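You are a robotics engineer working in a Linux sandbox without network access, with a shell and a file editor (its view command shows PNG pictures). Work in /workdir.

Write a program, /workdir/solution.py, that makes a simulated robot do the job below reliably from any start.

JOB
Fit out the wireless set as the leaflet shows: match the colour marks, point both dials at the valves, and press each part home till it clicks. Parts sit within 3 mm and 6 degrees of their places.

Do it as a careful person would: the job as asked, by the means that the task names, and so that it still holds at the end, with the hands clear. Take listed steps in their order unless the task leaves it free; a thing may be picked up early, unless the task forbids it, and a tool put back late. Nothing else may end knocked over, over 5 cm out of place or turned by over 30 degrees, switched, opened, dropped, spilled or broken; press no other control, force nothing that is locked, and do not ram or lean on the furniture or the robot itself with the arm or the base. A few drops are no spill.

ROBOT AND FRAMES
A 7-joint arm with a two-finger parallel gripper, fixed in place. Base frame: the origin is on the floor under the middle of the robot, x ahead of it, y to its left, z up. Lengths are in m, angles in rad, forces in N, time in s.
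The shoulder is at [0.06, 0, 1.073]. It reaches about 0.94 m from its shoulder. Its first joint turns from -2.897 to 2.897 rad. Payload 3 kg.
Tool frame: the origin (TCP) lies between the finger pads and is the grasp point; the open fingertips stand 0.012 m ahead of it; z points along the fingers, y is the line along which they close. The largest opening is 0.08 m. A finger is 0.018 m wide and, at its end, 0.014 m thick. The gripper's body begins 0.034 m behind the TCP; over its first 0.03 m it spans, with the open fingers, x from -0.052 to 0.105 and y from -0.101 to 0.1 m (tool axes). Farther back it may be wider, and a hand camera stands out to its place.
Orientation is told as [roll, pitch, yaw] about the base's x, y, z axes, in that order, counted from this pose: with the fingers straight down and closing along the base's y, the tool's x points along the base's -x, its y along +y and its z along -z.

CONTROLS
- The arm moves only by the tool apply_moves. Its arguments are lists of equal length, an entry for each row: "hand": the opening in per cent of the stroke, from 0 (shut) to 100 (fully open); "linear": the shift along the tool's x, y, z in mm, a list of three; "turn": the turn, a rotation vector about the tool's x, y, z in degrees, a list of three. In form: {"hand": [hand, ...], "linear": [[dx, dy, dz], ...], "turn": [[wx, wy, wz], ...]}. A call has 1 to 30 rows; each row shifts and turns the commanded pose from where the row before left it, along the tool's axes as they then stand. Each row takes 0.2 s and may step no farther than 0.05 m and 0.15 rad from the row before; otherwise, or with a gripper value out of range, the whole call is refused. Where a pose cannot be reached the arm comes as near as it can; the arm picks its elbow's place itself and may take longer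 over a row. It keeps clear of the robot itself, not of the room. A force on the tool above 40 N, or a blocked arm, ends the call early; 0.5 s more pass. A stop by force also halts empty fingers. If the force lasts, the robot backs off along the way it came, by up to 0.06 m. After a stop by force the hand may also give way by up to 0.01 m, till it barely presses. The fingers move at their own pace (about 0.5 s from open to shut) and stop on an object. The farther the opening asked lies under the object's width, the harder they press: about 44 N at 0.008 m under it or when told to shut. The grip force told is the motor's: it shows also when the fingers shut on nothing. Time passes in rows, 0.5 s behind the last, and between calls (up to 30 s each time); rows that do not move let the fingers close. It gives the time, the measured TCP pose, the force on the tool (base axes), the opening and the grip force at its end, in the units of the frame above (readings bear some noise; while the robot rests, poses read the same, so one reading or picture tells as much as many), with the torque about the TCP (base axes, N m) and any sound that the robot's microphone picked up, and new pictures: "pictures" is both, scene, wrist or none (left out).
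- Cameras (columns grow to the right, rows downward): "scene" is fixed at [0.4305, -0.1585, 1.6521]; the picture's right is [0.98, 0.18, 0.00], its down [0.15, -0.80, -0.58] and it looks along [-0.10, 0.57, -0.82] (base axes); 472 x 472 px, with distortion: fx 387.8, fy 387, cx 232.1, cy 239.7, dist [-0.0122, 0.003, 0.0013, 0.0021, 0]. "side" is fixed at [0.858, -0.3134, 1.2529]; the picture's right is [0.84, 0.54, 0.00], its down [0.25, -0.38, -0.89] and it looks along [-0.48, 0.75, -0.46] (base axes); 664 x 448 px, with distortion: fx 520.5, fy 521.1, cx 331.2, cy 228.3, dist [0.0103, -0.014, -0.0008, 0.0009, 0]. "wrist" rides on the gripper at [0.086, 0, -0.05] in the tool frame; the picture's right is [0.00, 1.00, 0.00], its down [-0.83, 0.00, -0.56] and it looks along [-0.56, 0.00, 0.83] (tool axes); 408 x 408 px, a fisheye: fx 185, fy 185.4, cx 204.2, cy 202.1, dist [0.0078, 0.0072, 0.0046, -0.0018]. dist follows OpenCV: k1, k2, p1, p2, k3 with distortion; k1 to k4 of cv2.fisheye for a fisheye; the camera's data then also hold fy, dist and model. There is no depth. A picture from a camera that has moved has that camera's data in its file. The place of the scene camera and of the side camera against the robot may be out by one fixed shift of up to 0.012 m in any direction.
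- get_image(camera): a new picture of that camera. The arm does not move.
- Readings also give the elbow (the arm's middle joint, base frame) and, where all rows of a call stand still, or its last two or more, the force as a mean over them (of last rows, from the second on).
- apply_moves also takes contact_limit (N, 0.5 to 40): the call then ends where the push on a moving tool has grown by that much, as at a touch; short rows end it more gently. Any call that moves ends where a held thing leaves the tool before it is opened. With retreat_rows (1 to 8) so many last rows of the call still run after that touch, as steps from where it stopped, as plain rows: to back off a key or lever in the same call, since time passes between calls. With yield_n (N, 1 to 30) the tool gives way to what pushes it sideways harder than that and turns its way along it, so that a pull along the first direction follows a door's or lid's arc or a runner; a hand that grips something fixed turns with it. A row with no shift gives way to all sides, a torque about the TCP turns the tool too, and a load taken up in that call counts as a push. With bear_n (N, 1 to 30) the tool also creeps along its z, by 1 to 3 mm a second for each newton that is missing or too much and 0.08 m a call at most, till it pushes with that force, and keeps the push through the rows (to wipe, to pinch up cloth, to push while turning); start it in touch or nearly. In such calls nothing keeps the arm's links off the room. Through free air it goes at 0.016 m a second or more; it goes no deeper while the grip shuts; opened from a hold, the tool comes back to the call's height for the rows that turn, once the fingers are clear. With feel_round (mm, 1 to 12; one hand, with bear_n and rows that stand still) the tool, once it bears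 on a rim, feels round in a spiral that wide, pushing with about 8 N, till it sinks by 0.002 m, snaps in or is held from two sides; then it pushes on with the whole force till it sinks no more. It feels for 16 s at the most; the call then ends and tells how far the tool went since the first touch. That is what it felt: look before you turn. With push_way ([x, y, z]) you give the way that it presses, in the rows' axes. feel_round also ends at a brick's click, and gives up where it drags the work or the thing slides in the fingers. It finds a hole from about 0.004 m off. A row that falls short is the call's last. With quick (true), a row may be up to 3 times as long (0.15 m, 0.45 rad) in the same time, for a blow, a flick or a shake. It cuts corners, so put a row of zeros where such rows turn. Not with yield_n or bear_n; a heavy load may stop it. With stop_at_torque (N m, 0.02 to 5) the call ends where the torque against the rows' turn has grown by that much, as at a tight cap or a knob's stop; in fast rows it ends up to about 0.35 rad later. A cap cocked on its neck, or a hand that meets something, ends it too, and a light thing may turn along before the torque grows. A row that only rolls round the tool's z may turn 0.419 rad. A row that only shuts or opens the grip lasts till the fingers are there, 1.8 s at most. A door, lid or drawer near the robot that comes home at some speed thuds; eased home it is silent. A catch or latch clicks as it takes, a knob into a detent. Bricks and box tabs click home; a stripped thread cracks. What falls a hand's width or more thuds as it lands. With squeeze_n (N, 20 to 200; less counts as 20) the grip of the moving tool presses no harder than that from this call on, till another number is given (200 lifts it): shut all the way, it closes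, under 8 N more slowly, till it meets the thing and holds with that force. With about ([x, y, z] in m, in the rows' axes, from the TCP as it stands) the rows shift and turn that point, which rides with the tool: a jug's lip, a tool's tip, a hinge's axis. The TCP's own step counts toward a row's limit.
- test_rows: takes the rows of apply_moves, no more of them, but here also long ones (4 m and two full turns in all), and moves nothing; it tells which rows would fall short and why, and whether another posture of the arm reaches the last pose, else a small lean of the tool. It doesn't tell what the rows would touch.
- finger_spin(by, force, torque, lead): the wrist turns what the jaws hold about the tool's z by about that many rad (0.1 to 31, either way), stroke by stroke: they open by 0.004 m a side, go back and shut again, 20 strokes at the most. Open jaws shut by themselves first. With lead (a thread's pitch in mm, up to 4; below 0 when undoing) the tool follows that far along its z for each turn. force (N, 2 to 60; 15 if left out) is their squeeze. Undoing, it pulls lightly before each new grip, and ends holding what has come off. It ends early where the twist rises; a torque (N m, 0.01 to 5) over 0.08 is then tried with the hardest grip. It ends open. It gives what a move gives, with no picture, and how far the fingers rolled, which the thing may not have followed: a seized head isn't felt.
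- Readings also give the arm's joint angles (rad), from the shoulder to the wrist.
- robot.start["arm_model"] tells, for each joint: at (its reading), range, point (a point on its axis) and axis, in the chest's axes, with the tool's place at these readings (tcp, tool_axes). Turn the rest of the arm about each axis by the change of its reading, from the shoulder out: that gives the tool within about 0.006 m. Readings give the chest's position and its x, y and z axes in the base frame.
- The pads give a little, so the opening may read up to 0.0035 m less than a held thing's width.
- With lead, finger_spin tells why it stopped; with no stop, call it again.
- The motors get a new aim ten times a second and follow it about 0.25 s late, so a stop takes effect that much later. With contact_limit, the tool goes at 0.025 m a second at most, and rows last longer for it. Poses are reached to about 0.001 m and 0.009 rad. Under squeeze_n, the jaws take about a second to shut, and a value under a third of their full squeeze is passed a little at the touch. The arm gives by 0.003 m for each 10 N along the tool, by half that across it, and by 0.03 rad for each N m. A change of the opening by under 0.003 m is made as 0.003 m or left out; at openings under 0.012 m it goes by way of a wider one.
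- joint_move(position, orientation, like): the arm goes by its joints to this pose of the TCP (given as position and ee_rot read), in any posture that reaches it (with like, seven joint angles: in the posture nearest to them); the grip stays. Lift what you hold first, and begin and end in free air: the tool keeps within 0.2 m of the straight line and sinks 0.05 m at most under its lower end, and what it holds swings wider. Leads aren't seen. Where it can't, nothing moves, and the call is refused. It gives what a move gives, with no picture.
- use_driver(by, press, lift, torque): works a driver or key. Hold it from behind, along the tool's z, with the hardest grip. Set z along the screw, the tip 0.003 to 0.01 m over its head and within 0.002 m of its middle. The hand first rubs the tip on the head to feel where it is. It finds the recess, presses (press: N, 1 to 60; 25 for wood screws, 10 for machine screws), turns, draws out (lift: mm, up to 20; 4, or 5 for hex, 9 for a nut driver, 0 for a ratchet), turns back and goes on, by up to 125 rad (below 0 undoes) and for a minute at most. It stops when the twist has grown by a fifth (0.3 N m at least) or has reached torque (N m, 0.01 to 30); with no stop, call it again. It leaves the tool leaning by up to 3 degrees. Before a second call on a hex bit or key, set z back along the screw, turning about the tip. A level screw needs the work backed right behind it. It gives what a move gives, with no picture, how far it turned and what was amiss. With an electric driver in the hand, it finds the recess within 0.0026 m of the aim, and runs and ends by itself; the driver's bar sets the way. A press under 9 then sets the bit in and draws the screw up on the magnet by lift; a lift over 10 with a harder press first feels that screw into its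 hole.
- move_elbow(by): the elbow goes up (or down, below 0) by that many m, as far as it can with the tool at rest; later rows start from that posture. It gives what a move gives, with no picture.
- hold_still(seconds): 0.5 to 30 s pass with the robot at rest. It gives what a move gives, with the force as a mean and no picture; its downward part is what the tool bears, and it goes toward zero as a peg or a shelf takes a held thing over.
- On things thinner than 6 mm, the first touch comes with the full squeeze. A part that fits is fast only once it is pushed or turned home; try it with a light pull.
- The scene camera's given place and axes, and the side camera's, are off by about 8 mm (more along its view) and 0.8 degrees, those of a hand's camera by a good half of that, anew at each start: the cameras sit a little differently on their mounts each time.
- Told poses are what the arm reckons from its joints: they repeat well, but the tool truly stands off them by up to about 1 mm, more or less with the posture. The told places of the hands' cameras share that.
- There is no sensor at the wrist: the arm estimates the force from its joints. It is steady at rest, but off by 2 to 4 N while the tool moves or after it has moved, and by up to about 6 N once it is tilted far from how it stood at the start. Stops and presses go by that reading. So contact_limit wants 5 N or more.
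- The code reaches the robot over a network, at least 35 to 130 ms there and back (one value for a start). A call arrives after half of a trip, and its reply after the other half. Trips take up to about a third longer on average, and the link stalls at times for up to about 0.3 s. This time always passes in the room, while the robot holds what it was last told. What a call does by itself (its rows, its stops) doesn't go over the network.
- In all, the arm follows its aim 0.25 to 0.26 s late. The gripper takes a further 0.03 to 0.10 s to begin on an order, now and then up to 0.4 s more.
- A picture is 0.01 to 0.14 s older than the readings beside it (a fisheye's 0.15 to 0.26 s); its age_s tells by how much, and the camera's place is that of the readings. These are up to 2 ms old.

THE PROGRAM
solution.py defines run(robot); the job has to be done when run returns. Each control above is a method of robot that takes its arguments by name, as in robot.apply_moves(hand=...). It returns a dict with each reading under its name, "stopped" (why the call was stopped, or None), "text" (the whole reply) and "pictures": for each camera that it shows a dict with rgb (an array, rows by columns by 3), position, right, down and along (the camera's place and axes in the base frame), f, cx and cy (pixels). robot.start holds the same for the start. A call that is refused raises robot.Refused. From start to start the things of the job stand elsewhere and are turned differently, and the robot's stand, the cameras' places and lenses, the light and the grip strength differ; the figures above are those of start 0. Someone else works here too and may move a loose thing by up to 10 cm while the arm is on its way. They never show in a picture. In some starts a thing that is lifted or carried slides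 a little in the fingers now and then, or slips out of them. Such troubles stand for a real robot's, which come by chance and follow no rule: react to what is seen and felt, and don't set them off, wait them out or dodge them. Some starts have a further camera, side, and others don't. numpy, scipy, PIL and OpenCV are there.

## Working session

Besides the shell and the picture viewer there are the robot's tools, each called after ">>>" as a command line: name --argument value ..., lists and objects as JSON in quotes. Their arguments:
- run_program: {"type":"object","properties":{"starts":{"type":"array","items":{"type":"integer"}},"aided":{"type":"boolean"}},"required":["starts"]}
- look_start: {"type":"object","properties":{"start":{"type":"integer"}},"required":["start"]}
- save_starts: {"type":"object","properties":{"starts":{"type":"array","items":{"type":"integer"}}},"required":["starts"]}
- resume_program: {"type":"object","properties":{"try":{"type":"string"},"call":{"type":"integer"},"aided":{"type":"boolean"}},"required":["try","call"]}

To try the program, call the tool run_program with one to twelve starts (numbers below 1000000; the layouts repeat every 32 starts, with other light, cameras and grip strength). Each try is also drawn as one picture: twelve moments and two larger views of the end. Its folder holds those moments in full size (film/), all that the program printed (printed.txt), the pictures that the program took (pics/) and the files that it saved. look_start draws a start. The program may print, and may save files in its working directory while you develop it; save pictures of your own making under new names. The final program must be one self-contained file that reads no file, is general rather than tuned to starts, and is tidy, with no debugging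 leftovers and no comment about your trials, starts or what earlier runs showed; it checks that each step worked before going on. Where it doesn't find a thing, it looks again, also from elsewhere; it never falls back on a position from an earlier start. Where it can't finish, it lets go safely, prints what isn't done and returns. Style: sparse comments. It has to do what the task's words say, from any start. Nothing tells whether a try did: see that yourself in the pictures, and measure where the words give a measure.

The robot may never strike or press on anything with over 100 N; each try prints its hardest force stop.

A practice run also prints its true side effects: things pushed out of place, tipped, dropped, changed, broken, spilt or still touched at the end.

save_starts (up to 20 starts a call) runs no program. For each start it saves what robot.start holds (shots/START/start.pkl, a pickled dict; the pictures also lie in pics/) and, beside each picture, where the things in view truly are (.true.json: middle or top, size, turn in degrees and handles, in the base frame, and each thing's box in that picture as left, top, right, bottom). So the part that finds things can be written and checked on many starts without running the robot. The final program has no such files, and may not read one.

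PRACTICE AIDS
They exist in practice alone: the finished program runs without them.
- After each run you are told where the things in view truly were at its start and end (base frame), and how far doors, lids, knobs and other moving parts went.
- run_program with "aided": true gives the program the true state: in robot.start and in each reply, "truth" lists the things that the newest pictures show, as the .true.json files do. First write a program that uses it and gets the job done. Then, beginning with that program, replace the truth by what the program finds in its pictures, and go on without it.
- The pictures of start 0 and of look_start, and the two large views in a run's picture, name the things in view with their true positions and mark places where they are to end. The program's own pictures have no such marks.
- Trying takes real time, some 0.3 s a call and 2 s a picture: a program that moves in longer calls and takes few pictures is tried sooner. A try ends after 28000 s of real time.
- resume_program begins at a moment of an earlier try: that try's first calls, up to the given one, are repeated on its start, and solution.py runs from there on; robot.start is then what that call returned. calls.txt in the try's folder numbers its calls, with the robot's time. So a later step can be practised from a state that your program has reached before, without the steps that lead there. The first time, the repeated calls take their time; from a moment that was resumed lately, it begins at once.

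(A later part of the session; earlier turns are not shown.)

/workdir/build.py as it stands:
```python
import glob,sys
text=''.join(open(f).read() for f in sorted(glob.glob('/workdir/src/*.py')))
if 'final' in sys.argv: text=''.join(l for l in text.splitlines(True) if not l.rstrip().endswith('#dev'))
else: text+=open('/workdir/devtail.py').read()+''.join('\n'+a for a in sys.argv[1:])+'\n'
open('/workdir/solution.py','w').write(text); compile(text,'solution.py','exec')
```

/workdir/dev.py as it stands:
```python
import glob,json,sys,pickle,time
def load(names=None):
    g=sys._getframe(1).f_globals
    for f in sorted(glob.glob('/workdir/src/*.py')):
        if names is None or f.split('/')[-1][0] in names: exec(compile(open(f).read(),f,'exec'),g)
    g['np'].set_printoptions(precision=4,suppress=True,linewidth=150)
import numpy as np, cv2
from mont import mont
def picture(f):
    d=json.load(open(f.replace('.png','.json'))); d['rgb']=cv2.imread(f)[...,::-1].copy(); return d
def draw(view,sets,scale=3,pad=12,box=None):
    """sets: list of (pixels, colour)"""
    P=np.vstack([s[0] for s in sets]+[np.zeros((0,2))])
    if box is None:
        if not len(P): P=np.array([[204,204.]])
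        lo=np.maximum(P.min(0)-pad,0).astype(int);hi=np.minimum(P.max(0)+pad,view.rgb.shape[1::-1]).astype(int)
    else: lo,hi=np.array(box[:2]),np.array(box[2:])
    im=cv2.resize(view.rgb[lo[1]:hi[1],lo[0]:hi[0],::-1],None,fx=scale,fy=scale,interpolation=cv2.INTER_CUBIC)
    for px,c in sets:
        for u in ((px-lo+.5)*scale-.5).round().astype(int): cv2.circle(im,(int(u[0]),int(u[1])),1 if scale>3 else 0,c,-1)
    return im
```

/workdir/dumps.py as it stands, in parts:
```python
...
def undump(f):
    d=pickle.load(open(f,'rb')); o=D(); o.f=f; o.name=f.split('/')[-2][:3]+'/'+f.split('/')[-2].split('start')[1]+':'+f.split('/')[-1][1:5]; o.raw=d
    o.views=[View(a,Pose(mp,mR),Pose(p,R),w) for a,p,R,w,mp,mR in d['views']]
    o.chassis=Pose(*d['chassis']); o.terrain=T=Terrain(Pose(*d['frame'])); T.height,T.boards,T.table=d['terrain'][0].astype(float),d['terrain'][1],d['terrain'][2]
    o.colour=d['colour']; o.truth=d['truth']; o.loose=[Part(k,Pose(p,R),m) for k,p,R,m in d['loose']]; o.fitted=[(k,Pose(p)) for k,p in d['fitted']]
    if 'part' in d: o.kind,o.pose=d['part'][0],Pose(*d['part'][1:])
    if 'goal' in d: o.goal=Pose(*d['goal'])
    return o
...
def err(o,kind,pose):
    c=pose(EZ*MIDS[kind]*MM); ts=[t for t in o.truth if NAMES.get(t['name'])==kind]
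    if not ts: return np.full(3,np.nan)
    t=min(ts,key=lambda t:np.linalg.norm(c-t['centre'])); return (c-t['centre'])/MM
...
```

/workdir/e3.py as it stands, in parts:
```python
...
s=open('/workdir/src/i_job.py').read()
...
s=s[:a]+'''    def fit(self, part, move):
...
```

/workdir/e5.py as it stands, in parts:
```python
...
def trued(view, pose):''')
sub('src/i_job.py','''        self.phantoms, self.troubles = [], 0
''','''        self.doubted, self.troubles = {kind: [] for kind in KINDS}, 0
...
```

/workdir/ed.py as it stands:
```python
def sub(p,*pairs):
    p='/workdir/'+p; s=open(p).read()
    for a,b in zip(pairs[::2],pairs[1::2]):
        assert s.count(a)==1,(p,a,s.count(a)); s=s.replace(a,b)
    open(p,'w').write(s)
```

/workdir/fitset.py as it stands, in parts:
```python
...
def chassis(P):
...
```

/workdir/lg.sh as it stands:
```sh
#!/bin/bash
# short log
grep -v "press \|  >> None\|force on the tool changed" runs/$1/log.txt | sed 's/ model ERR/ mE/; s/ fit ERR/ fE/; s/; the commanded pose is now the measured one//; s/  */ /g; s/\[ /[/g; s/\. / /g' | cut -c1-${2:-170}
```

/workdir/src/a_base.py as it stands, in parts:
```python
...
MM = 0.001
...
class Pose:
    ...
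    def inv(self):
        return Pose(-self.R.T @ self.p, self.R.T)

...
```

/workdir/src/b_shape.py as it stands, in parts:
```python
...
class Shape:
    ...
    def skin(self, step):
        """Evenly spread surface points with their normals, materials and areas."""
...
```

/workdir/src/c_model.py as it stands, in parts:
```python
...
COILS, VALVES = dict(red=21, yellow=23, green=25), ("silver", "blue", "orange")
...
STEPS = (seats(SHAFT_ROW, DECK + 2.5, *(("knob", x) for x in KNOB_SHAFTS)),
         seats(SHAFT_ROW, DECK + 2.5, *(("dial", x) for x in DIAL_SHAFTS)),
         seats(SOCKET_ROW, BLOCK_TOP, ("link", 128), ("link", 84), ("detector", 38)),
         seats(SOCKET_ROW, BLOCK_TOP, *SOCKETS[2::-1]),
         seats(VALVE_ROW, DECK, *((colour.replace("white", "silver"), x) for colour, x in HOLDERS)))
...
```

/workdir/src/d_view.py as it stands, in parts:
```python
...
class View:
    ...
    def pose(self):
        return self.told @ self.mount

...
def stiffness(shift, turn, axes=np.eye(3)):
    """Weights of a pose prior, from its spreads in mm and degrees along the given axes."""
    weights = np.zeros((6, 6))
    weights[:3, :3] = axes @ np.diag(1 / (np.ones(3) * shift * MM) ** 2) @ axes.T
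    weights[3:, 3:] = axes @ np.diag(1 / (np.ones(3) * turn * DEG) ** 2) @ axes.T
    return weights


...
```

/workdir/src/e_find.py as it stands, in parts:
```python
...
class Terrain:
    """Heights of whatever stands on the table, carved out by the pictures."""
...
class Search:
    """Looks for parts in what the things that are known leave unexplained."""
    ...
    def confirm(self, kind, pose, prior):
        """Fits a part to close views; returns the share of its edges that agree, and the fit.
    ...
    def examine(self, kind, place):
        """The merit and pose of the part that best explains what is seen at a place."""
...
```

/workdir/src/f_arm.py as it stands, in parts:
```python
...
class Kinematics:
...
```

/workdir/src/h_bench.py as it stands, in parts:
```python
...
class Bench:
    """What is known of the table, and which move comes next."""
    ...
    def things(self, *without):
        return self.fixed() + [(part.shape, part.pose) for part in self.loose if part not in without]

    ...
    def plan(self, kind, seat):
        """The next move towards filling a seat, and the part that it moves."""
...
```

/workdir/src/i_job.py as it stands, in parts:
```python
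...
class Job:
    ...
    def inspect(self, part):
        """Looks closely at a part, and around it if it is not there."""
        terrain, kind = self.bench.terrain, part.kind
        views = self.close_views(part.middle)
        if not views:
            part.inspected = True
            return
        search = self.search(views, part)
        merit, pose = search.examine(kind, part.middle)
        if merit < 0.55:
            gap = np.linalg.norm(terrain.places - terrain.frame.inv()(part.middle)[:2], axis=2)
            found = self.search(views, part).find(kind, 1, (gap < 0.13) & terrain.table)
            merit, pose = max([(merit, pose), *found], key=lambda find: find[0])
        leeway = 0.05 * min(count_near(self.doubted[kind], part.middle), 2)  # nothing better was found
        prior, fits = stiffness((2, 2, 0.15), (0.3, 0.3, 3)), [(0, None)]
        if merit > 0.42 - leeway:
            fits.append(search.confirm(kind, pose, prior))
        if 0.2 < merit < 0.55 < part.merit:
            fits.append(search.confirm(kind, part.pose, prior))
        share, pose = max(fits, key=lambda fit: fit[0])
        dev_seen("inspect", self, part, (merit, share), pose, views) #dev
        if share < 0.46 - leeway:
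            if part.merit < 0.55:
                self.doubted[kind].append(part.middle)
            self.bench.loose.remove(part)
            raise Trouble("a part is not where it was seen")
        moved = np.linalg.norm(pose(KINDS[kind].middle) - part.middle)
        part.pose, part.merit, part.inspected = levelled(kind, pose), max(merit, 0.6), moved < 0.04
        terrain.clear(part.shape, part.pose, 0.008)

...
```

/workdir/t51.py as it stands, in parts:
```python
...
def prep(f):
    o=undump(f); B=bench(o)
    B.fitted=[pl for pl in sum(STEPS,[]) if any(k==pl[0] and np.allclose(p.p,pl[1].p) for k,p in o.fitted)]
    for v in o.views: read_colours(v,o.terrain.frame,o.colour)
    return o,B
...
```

View /workdir/v/b.png

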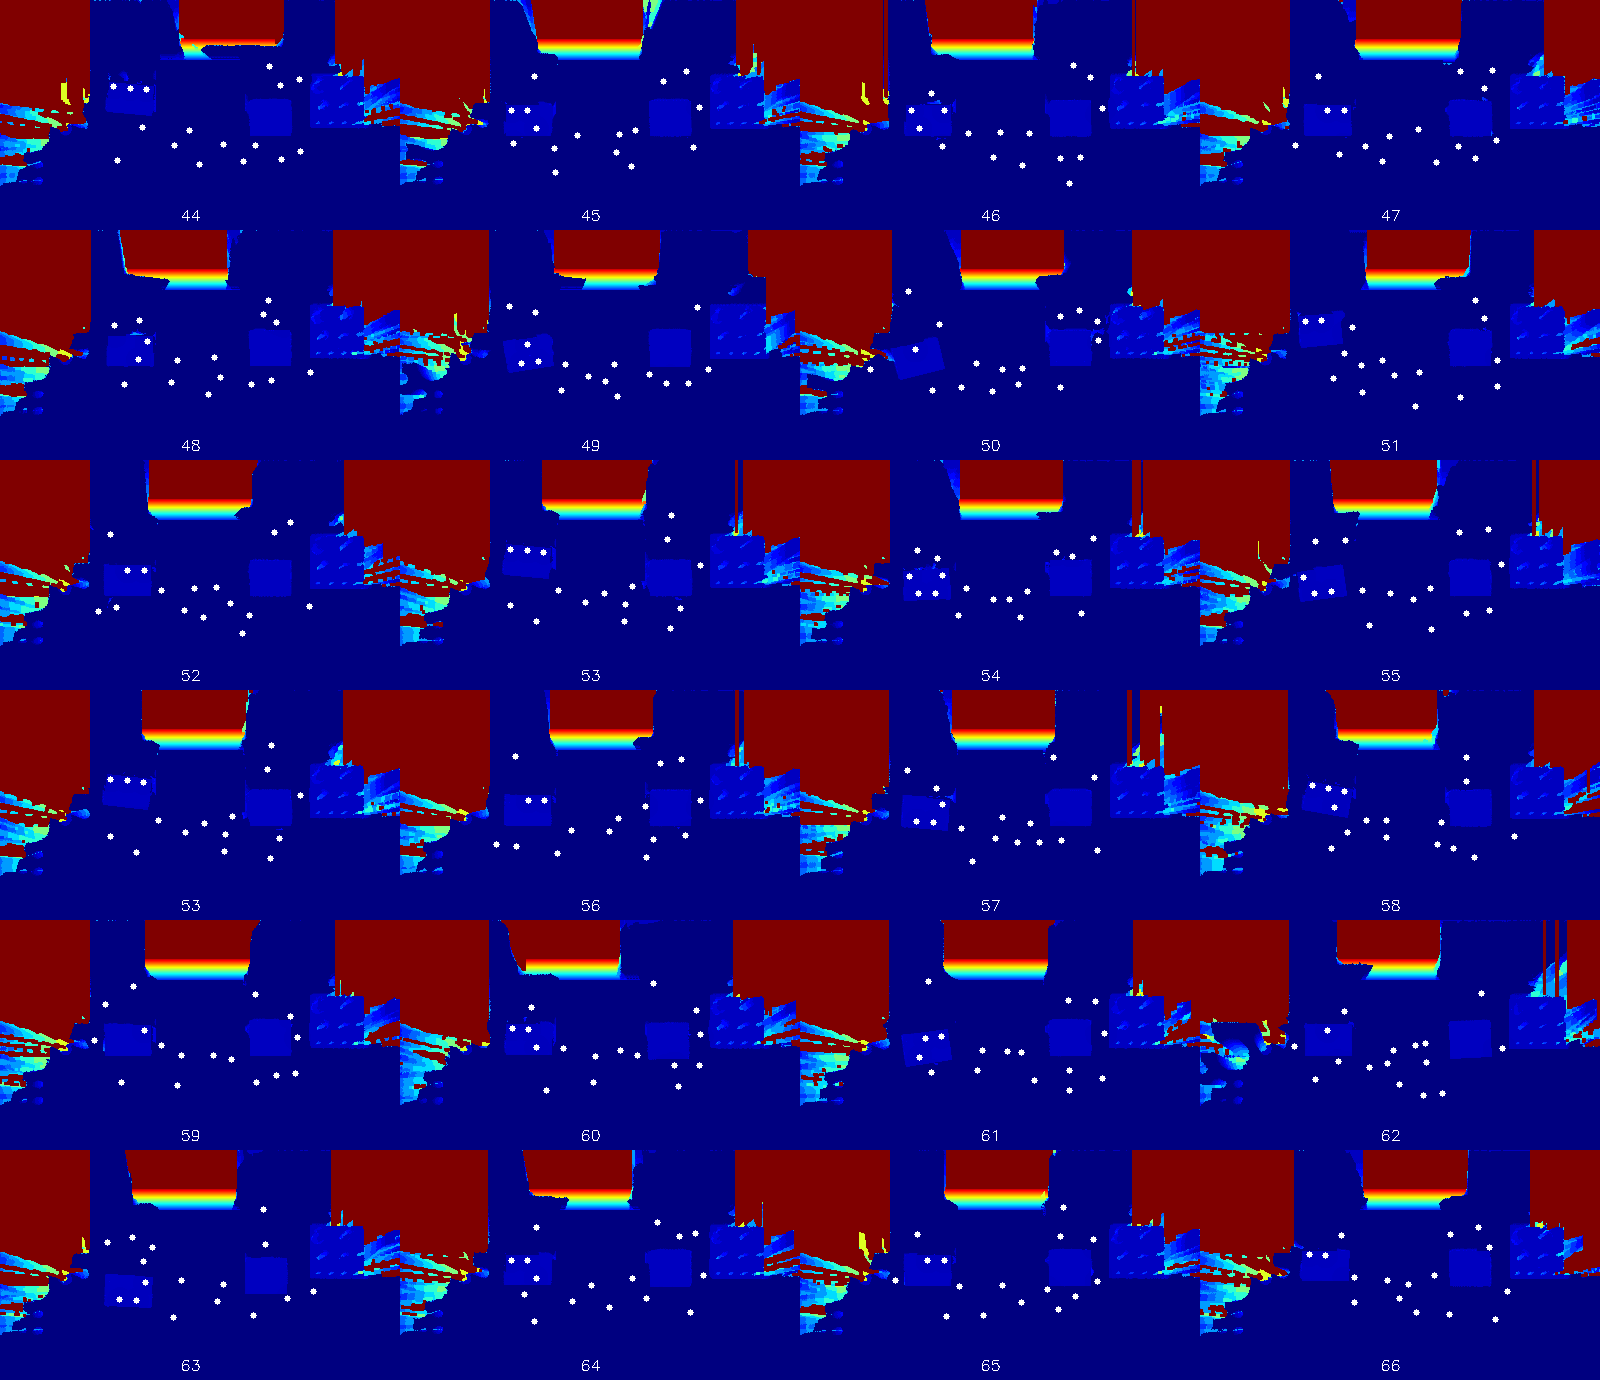

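```bash
cd /workdir && cat > t62.py <<'E'
from dumps import *
import glob,sys
K=Kinematics(pickle.load(open('shots/61/start.pkl','rb'))); new=Terrain.floor
def old(self): return np.maximum(np.where(self.height > 5 * MM, self.height, 0), self.boards * self.BOARD)
ds=sorted(glob.glob('runs/02[4568]_start*'))
for d in ds[int(sys.argv[1])::2]:
    f=sorted(glob.glob(d+'/d*_survey.pkl'))[0]; o=undump(f); B=Bench(K,o.chassis); B.terrain=o.terrain; B.fitted=sum(STEPS[:4],[])
    for p in o.loose:
        x,y,z=o.chassis.inv()(p.middle)/MM
        if p.kind in VALVES and x<-310 and y>-40 or x>380 and y>0:
            out=[]
            for fl in (old,new):
                Terrain.floor=fl; B.loose=[p]; B.fitted=sum(STEPS[:4 if p.kind in VALVES else 2],[]); seat=[s for k,s in sum(STEPS,[]) if k==p.kind][0]; m,_=B.plan(p.kind,seat)
                out.append('%s %.1f'%('fit' if m.seated else 'stage' if m.width else 'drag',m.cost))
            print(d[5:],p.kind,round(x),round(y),round(z),out,flush=True)
E
(timeout 560 python3 t62.py 0 > /tmp/a0.txt 2>&1 & timeout 560 python3 t62.py 1 > /tmp/a1.txt 2>&1; wait); sort /tmp/a0.txt /tmp/a1.txt
```

```text
024_start18 orange -367 110 19 ['stage 14.0', 'drag 40.9']
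024_start20 orange -359 62 19 ['fit 0.9', 'fit 0.9']
024_start21 orange -358 1 64 ['fit 0.1', 'fit 0.1']
024_start23 silver -341 34 19 ['stage 6.4', 'stage 7.1']
024_start27 orange -378 21 19 ['stage 11.6', 'stage 21.4']
024_start29 knob 381 31 12 ['fit 0.0', 'fit 0.0']
024_start31 orange -373 -13 20 ['stage 5.6', 'stage 5.6']
024_start4 orange -345 -7 64 ['fit 1.0', 'fit 1.0']
024_start7 orange -339 42 19 ['stage 11.2', 'stage 11.3']
024_start9 blue -314 105 19 ['stage 13.8', 'stage 13.8']
024_start9 orange -368 -24 19 ['stage 7.6', 'stage 10.3']
025_start32 yellow 381 25 8 ['stage 4.1', 'stage 4.1']
025_start33 orange -331 19 19 ['stage 6.9', 'stage 6.9']
025_start36 orange -344 -7 68 ['fit 1.2', 'fit 1.0']
025_start39 orange -339 43 19 ['stage 11.1', 'stage 11.4']
025_start41 blue -314 105 19 ['stage 14.1', 'stage 14.1']
025_start41 orange -368 -23 19 ['stage 7.6', 'stage 10.4']
025_start42 orange -337 77 19 ['stage 6.2', 'stage 6.2']
026_start44 link 396 42 8 ['stage 3.9', 'stage 3.9']
026_start44 orange -347 10 65 ['fit 1.7', 'fit 1.7']
026_start47 orange -326 52 20 ['fit 2.1', 'fit 1.3']
026_start48 orange -343 -24 22 ['stage 6.5', 'stage 6.5']
026_start49 orange -363 54 19 ['stage 10.0', 'stage 10.0']
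026_start49 yellow 386 47 8 ['stage 3.2', 'stage 3.2']
026_start50 orange -367 110 19 ['drag 41.8', 'drag 41.8']
026_start51 orange -382 -7 64 ['fit 0.4', 'fit 0.4']
026_start51 silver -316 -2 64 ['fit 0.0', 'fit 0.0']
026_start52 orange -358 61 20 ['fit 1.2', 'fit 1.2']
026_start53 orange -358 0 64 ['fit 0.1', 'fit 0.1']
026_start54 silver -330 -4 20 ['stage 6.1', 'stage 6.1']
026_start55 silver -341 34 20 ['stage 7.3', 'stage 6.9']
028_start53 orange -358 -1 65 ['fit 0.1', 'fit 0.1']
028_start56 orange -341 92 19 ['stage 7.9', 'stage 7.9']
028_start57 orange -371 38 19 ['stage 5.3', 'stage 5.0']
028_start58 orange -352 -25 65 ['fit 0.3', 'fit 0.3']
028_start59 orange -379 21 19 ['stage 11.4', 'stage 13.9']
028_start61 knob 381 31 12 ['fit 0.0', 'fit 0.0']
028_start63 orange -374 -13 19 ['stage 5.7', 'stage 5.7']
028_start64 yellow 381 24 8 ['stage 4.1', 'stage 4.1']
028_start65 orange -331 18 19 ['stage 6.8', 'stage 6.8']
```

```bash
cd /workdir && ./lg.sh 028_start57 190 | grep -B14 -A8 "TROUBLE" | cut -c1-190; echo ======; ./lg.sh 028_start56 150 | grep "PLAN\|TROUBLE\|missed\|felt\|pressed\|dragged" | cut -c1-130; echo =====; ./lg.sh 028_start66 150 | grep -B3 -A2 "40 N"
```

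```text
 416 1503 PLAN fit green [278 -345 8.] -> [-14 5.] c0.2 (az14 ln30 cam-30) (az180 ln60 cam+60)
 420 1511 recheck green 0.84 0.84 moved [-0.6 0.3 0 ] 0.19 ERR [-0.5 0.2 0.6] tilt 90/90
 423 1516 gripped 49.0 50.0 [-0.1 -0.1 -0.3] [-0.2 0 0.1]
 428 1532 align green 0.95 d [0.3 -0.3 0.2] [0.1 -0 -0 ] set 0.77 [0 -0.1 -0.1] mE [0.1 -0.5 -0.4] tilt 0/0 fE [0.5 -0.5 -0.2] tilt 0/0
 433 1547 try 0.44 [-1.4 -0.6 9.5]
 437 1558 PLAN fit yellow [245 -243 8.] -> [-68 5.] c1.2 (az-85 ln30 cam-30) (az180 ln60 cam+60)
 445 1575 inspect yellow 0.6 0.67 moved [-0.3 -0.5 0 ] 37.87 ERR [4.1 -7.2 0.6] tilt 90/90
 445 1576 PLAN fit yellow [245 -244 8.] -> [-68 5.] c3.9 (az-123 ln30 cam-30) (az180 ln60 cam+60)
 450 1585 recheck yellow 0.77 0.77 moved [0.7 0.3 0 ] 0.06 ERR [4.8 -6.9 0.6] tilt 90/90
 453 1591 gripped 45.0 46.0 [-0.1 -0.2 0.4] [-1.2 1.1 -0.5]
 459 1611 align yellow 0.91 d [-0.2 0.1 -0.3] [-0.1 -0 0 ] set 0.78 [-0.3 -0 -0.3] mE [4.6 3.2 1 ] tilt 0/26 fE [4.3 3.3 1 ] tilt 0/26
 462 1617 try 10.21 [-0.4 0.7 10.6]
 463 1630 >> stopped in row 1: it sank and bears again, or is held from two sides [] [1 1.9 2.3] w 44.6
 463 1630 felt [1 -3.6 9.1] [1 1.9 2.3]
 464 1632 TROUBLE it did not go into its socket
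 470 1661 put [-0.3 -0.2 0.7] [-0.2 -1.2 0.9]
 507 1714 relocate 0.74 [-0.2 -0.3 0 ] [0 -0 0.]
 507 1825 survey 10 yel(245,-314)76 red(154,-254)70 blu(-232,-100)51 ora(-371,38)72 sil(-258,-35)75 sil(-335,-167)55 sil(-268,-171)53
 507 1827 PLAN fit yellow [245 -314 8.] -> [-68 5.] c2.2 (az78 ln49 cam+49) (az167 ln42 cam-40)
 513 1863 inspect yellow 0.71 0.77 moved [0.4 0.3 0 ] 0.97 ERR [0.5 0.5 0.6] tilt 90/90
 513 1864 PLAN fit yellow [245 -314 8.] -> [-68 5.] c2.2 (az79 ln49 cam+49) (az167 ln42 cam-40)
 517 1870 recheck yellow 0.79 0.79 moved [0.1 0.1 0 ] 0.06 ERR [0.6 0.6 0.6] tilt 90/90
 520 1875 gripped 44.0 46.0 [0.1 0.2 -0.1] [0.7 -1.4 1.5]
======
 48 495 PLAN fit knob [74 -154 12.] -> [-50 -67.] c0.2 (az157 ln0 cam+0) (az-20 ln0 cam+0)
 71 590 PLAN fit knob [213 -242 12.] -> [0 -67.] c0.2 (az60 ln10 cam+10) (az45 ln10 cam+10)
 84 617 PLAN fit knob [35 -207 12.] -> [0 -67.] c0.2 (az87 ln10 cam+10) (az45 ln10 cam+10)
 117 703 pressed True [0.2 -0.5 -1.9]
 119 707 PLAN fit knob [115 -251 12.] -> [50 -67.] c0.2 (az80 ln10 cam+10) (az45 ln10 cam+10)
 143 768 PLAN fit dial [-172 -295 12.] -> [-118 -67.] c0.3 (az150 ln15 cam+15) (az0 ln15 cam+15)
 168 828 PLAN fit dial [-115 -205 12.] -> [118 -67.] c0.3 (az161 ln0 cam+0) (az-20 ln0 cam-0)
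 204 936 pressed True [0.3 0.1 -1.8]
 206 945 PLAN stage detector [323 80 8.] -> [113 -197.] c6.5 (az-113 ln30 cam+30) (az105 ln30 cam+30)
 221 1003 PLAN fit detector [113 -197 8.] -> [38 5.] c0.8 (az-60 ln49 cam+49) (az-0 ln41 cam-41)
 234 1032 PLAN fit detector [113 -203 8.] -> [38 5.] c5.3 (az-77 ln30 cam-30) (az180 ln60 cam+60)
 262 1117 PLAN stage link [239 63 8.] -> [113 -197.] c4.6 (az-129 ln20 cam+20) (az120 ln20 cam+20)
 279 1164 PLAN fit link [113 -197 8.] -> [84 5.] c0.5 (az-60 ln45 cam+45) (az-0 ln45 cam-45)
 303 1230 PLAN drag link [180 -107 16.] -> [181 -197.] c9.0 (az150 ln10 cam+10) (az150 ln10 cam+10)
 311 1254 PLAN drag link [179 -107 14.] -> [155 -194.] c7.7 (az150 ln10 cam+10) (az150 ln10 cam+10)
 319 1276 dragged [1.2 -0 -1 ] [1.7 2 -0.1]
 328 1295 PLAN stage link [180 -113 12.] -> [113 -197.] c8.0 (az157 ln0 cam-0) (az-27 ln26 cam-26)
 334 1317 PLAN stage link [178 -113 8.] -> [-91 -197.] c6.8 (az-1 ln10 cam+10) (az135 ln10 cam+10)
 347 1349 PLAN stage link [181 -113 11.] -> [113 -197.] c10.8 (az157 ln0 cam-0) (az121 ln27 cam+27)
 360 1378 PLAN stage link [182 -112 8.] -> [1 -197.] c9.1 (az157 ln0 cam+0) (az-126 ln0 cam-0)
 373 1415 PLAN drag link [180 -114 11.] -> [155 -200.] c10.8 (az120 ln10 cam+10) (az120 ln10 cam+10)
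 382 1435 dragged [-0.5 -0.8 -1.6] [0.1 2.6 0.1]
 391 1455 PLAN drag link [179 -114 8.] -> [178 -204.] c12.6 (az90 ln10 cam+10) (az90 ln10 cam+10)
 397 1475 PLAN drag link [179 -114 8.] -> [179 -204.] c12.6 (az90 ln10 cam+10) (az90 ln10 cam+10)
 406 1494 dragged [0.8 -0.4 -3.5] [0.2 3.3 -0.3]
 415 1519 PLAN drag link [178 -117 8.] -> [156 -204.] c13.0 (az157 ln0 cam+0) (az157 ln0 cam+0)
 421 1541 PLAN drag link [178 -117 8.] -> [163 -175.] c13.0 (az157 ln0 cam+0) (az157 ln0 cam+0)
 430 1573 dragged [1.5 -0.6 -0.2] [2.3 3 7.4]
 439 1590 PLAN stage link [167 -169 8.] -> [-1 -197.] c13.1 (az-2 ln10 cam-10) (az45 ln10 cam-10)
 456 1622 PLAN fit link [-1 -197 8.] -> [128 5.] c0.5 (az-135 ln49 cam+49) (az-0 ln41 cam-41)
 465 1642 TROUBLE a part slipped out of the hand
 498 1840 PLAN stage link [32 -159 8.] -> [1 -197.] c4.7 (az157 ln0 cam+0) (az-110 ln0 cam-0)
 514 1887 PLAN fit link [1 -197 8.] -> [128 5.] c0.5 (az-45 ln49 cam+49) (az-0 ln41 cam-41)
 535 1946 PLAN stage green [341 -223 8.] -> [120 -200.] c5.6 (az-54 ln20 cam+20) (az60 ln20 cam+20)
 550 1978 PLAN fit green [120 -200 8.] -> [-14 5.] c0.2 (az-30 ln30 cam-30) (az180 ln60 cam+60)
 557 1998 PLAN fit green [119 -200 8.] -> [-14 5.] c0.2 (az-29 ln30 cam-30) (az180 ln60 cam+60)
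 568 2022 TROUBLE the held thing left the tool
 601 2130 PLAN stage green [113 -166 24.] -> [5 -188.] c27.9 (az157 ln0 cam+0) (az165 ln30 cam+0)
 607 2187 PLAN stage green [113 -165 24.] -> [5 -188.] c28.0 (az157 ln0 cam+0) (az165 ln30 cam+0)
 623 2237 PLAN stage green [5 -188 25.] -> [120 -200.] c10.1 (az-16 ln31 cam-30) (az47 ln29 cam+28)
 631 2261 PLAN stage green [-11 -185 8.] -> [120 -200.] c5.8 (az89 ln10 cam+10) (az-30 ln10 cam+10)
 645 2290 PLAN fit green [120 -200 8.] -> [-14 5.] c0.2 (az-30 ln30 cam-30) (az180 ln60 cam+60)
 653 2302 PLAN fit green [119 -200 8.] -> [-14 5.] c0.2 (az-30 ln30 cam-30) (az180 ln60 cam+60)
 675 2353 PLAN drag yellow [401 -84 8.] -> [409 -214.] c8.2 (az157 ln0 cam-0) (az157 ln0 cam-0)
 683 2376 PLAN drag yellow [401 -84 8.] -> [410 -213.] c7.7 (az157 ln0 cam-0) (az157 ln0 cam-0)
 692 2409 dragged [0.6 0.9 -0.1] [2.7 2.7 5.8]
 701 2426 PLAN stage yellow [410 -212 8.] -> [8 -201.] c6.4 (az157 ln0 cam+0) (az122 ln0 cam-0)
 715 2465 PLAN fit yellow [8 -201 8.] -> [-68 5.] c0.4 (az-30 ln30 cam-30) (az180 ln60 cam+60)
 723 2480 PLAN fit yellow [7 -201 8.] -> [-68 5.] c0.4 (az-30 ln30 cam-30) (az180 ln60 cam+60)
 746 2533 PLAN fit red [185 -311 8.] -> [-122 5.] c2.3 (az85 ln49 cam+49) (az167 ln42 cam-40)
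 754 2548 PLAN fit red [185 -311 8.] -> [-122 5.] c2.3 (az86 ln49 cam+49) (az167 ln42 cam-40)
 770 2607 felt [-1.7 -0.6 1.3] [0.3 3.2 1.4]
 776 2634 PLAN fit silver [-290 -85 65.] -> [-124 71.] c0.0 (az18 ln5 cam-5) (az-90 ln5 cam-5)
 784 2654 PLAN fit silver [-290 -87 64.] -> [-124 71.] c0.0 (az29 ln5 cam-5) (az-90 ln5 cam-5)
 809 2717 PLAN fit blue [-224 -86 65.] -> [-62 71.] c0.0 (az100 ln10 cam-10) (az-60 ln10 cam-10)
 817 2732 PLAN fit blue [-223 -85 65.] -> [-62 71.] c0.0 (az73 ln10 cam-10) (az-60 ln10 cam-10)
 842 2842 PLAN stage silver [-414 -259 19.] -> [98 -204.] c4.7 (az157 ln0 cam+0) (az30 ln0 cam-0)
 859 2914 PLAN fit silver [98 -204 19.] -> [-0 71.] c1.1 (az-150 ln54 cam+54) (az-60 ln30 cam-30)
 872 2944 PLAN fit silver [102 -207 19.] -> [-0 71.] c1.1 (az-148 ln54 cam+54) (az-60 ln30 cam-30)
 896 3046 PLAN stage orange [-341 92 19.] -> [127 -200.] c7.0 (az-40 ln40 cam-40) (az-45 ln40 cam-40)
 913 3127 PLAN fit orange [127 -200 19.] -> [62 71.] c0.2 (az-15 ln49 cam+49) (az-45 ln35 cam-35)
 926 3155 PLAN fit orange [122 -206 19.] -> [62 71.] c0.0 (az-31 ln49 cam+49) (az-45 ln35 cam-35)
 950 3235 PLAN fit silver [-337 -269 19.] -> [124 71.] c0.4 (az105 ln34 cam+34) (az-30 ln50 cam-50)
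=====
 704 2368 gripped 38.1 40.0 [0.1 -0.2 0.1] [1.1 -0.6 -0.2]
 709 2385 align silver 0.84 d [-0.6 -0.3 -0.4] [0.2 -0.2 -0.1] set 0.69 [0.6 -0.7 0.1] mE [0.3 -0.3 0.1] tilt 0/0 fE [0.3 -0.5 0.7] tilt 0/0
 715 2400 try 5.7 [-0.8 -1.5 9.9]
 717 2406 >> stopped in row 2: the force on the tool passed its limit at 40 N (the readings are from after the stop) ['heard: snap'] [2.7 -1.9 2.3] w 
 731 2433 review kno 0.97 [-0.4 -0.1 -0 ] kno 0.99 [-0.4 0.1 0.1] kno 0.99 [-0.2 0.2 0 ] dia 0.85 [0.1 -0.3 0.3] ptr -3 dia 0.77 [0 0.7 0.7] ptr 6 lin
 731 2433 DONE 16 troubles 0
```

```bash
cd /workdir && cat > t63.py <<'E'
from t51 import *
import glob
prior=stiffness((2,2,.15),(.3,.3,3))
fs=[f for d in sorted(glob.glob('runs/02[568]_start*')) for f in sorted(glob.glob(d+'/d*_inspect.pkl'))]
n=0
for f in fs[int(sys.argv[1])::2]:
    if pickle.load(open(f,'rb'))['part'][0] not in COILS: continue
    o,B=prep(f); part=min([p for p in B.loose if p.kind==o.kind],key=lambda p:np.linalg.norm(p.pose.p-o.pose.p))
    if '026_start53' in f and int(f[-16:-12])>350: continue
    near=[(s,p) for s,p in B.things(part) if np.linalg.norm(p(s.skin(12)[0])-part.middle,axis=1).min()<.2]
    S=Search(o.views,o.terrain,near); m,p=S.examine(o.kind,part.middle)
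    if p is None: continue
    s1,p1=S.confirm(o.kind,p,prior); s2,p2=S.confirm(o.kind,part.pose,prior)
    e1,e2=(np.linalg.norm(err(o,o.kind,q)[:2]) for q in (p1,p2))
    if max(e1,e2)>2.2: print(o.name,o.kind,'merit %.2f/%.2f  new %.2f e%.1f  old %.2f e%.1f'%(m,part.merit,s1,e1,s2,e2),flush=True)
    n+=1
print(n)
E
(timeout 570 python3 t63.py 0 > /tmp/a0.txt 2>&1 & timeout 570 python3 t63.py 1 > /tmp/a1.txt 2>&1; wait); sort /tmp/a0.txt /tmp/a1.txt
```

```text
025/33:0478 yellow merit 0.72/0.65  new 0.78 e0.7  old 0.47 e4.3
025/42:0367 green merit 0.56/0.66  new 0.89 e3.2  old 0.80 e1.1
028/56:0631 green merit 0.66/0.72  new 0.86 e0.1  old 0.39 e11.7
028/57:0445 yellow merit 0.60/0.66  new 0.67 e8.3  old 0.76 e0.4
028/58:0314 red merit 0.69/0.68  new 0.91 e0.4  old 0.15 e23.1
028/61:0370 red merit 0.66/0.61  new 0.83 e1.7  old 0.28 e20.8
028/62:0460 green merit 0.50/0.53  new 0.70 e24.6  old 0.79 e0.7
80
85
```

```bash
cd /workdir && sed -i "s/\[0\] not in COILS/[0] in COILS/; s/if max(e1,e2)>2.2:/if max(e1,e2)>2.5 and s2>s1-.1:/" t63.py && (timeout 575 python3 t63.py 0 > /tmp/a0.txt 2>&1 & timeout 575 python3 t63.py 1 > /tmp/a1.txt 2>&1; wait); sort /tmp/a0.txt /tmp/a1.txt; ./lg.sh 028_start62 170 | sed -n '/^ 4[4-9][0-9] /p' | cut -c1-170
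```

```text
025/32:0756 silver merit 0.22/0.46  new 0.25 e51.0  old 0.30 e54.0
026/45:0505 orange merit 0.61/0.59  new 0.70 e2.6  old 0.69 e2.6
026/49:0488 silver merit 0.52/0.56  new 0.63 e3.3  old 0.64 e2.8
026/49:0684 blue merit 0.42/0.57  new 0.46 e8.5  old 0.75 e1.4
028/56:0360 link merit 0.57/0.64  new 0.61 e9.0  old 0.56 e1.1
028/63:0464 blue merit 0.59/0.58  new 0.75 e2.7  old 0.75 e2.5
028/65:0668 blue merit 0.59/0.46  new 0.69 e2.4  old 0.68 e2.6
108
114
 441 1717 align yellow 0.73 d [0.5 -0 0.7] [0.1 -0 -0 ] set 0.76 [0.4 0.4 -0 ] mE [0.3 0.3 -1.9] tilt 0/1 fE [-0.4 0.8 -1.9] tilt 0/1
 447 1731 try -0.39 [-1.9 -0.9 12.1]
 452 1753 PLAN stage green [410 -158 8.] -> [-86 -246.] c5.3 (az126 ln0 cam+0) (az-127 ln0 cam+0)
 460 1783 inspect green 0.5 0.79 moved [0.3 0.4 0 ] 1.51 ERR [0.2 -0.8 -0.2] tilt 90/90
 460 1798 PLAN stage green [410 -157 8.] -> [-86 -246.] c5.2 (az126 ln0 cam+0) (az-52 ln0 cam+0)
 465 1818 recheck green 0.83 0.83 moved [-0.6 0.8 0 ] 0.32 ERR [-0.4 -0 -0.2] tilt 90/90
 470 1825 gripped 48.6 49.7 [0.5 -0.7 -0.4] [-2 0.8 0.1]
 475 1840 put [0 0.3 0.5] [-0.6 1.8 0.8]
 477 1844 PLAN fit green [-86 -246 8.] -> [-14 5.] c1.8 (az45 ln30 cam-30) (az-0 ln60 cam+60)
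 485 1858 inspect green 0.67 0.83 moved [0.3 0.1 0 ] 0.61 ERR [0.1 -0.8 -0.2] tilt 90/90
 485 1859 PLAN fit green [-86 -245 8.] -> [-14 5.] c1.8 (az46 ln30 cam-30) (az-0 ln60 cam+60)
 489 1866 recheck green 0.79 0.79 moved [-0.9 -0.3 -0 ] 0.74 ERR [-0.8 -1 -0.2] tilt 90/90
 492 1871 gripped 49.1 50.0 [-0.1 0.1 0.1] [-1.2 0.4 0.8]
 495 1879 refused [0.9 0.4 0 2 0.4 1.2 -2.5] [0.7 1 -0 1 1 1.5 1.1] it found no way there; nothing moved
 498 1892 align green 0.8 d [0.3 -0.2 0.1] [0.4 0 -0.2] set 0.69 [0.2 -0.3 -0.1] mE [0.3 0.3 -0.9] tilt 0/0 fE [-0.1 0.3 -0.8] tilt 0/0
```

```bash
cd /workdir && python3 - <<'E'
from ed import sub
sub('src/i_job.py',
"""        if 0.2 < merit < 0.55 < part.merit:
""","""        if len(fits) > 1 or merit > 0.2 and part.merit > 0.55:
""")
E
python3 build.py
```

```text
(no output)
```

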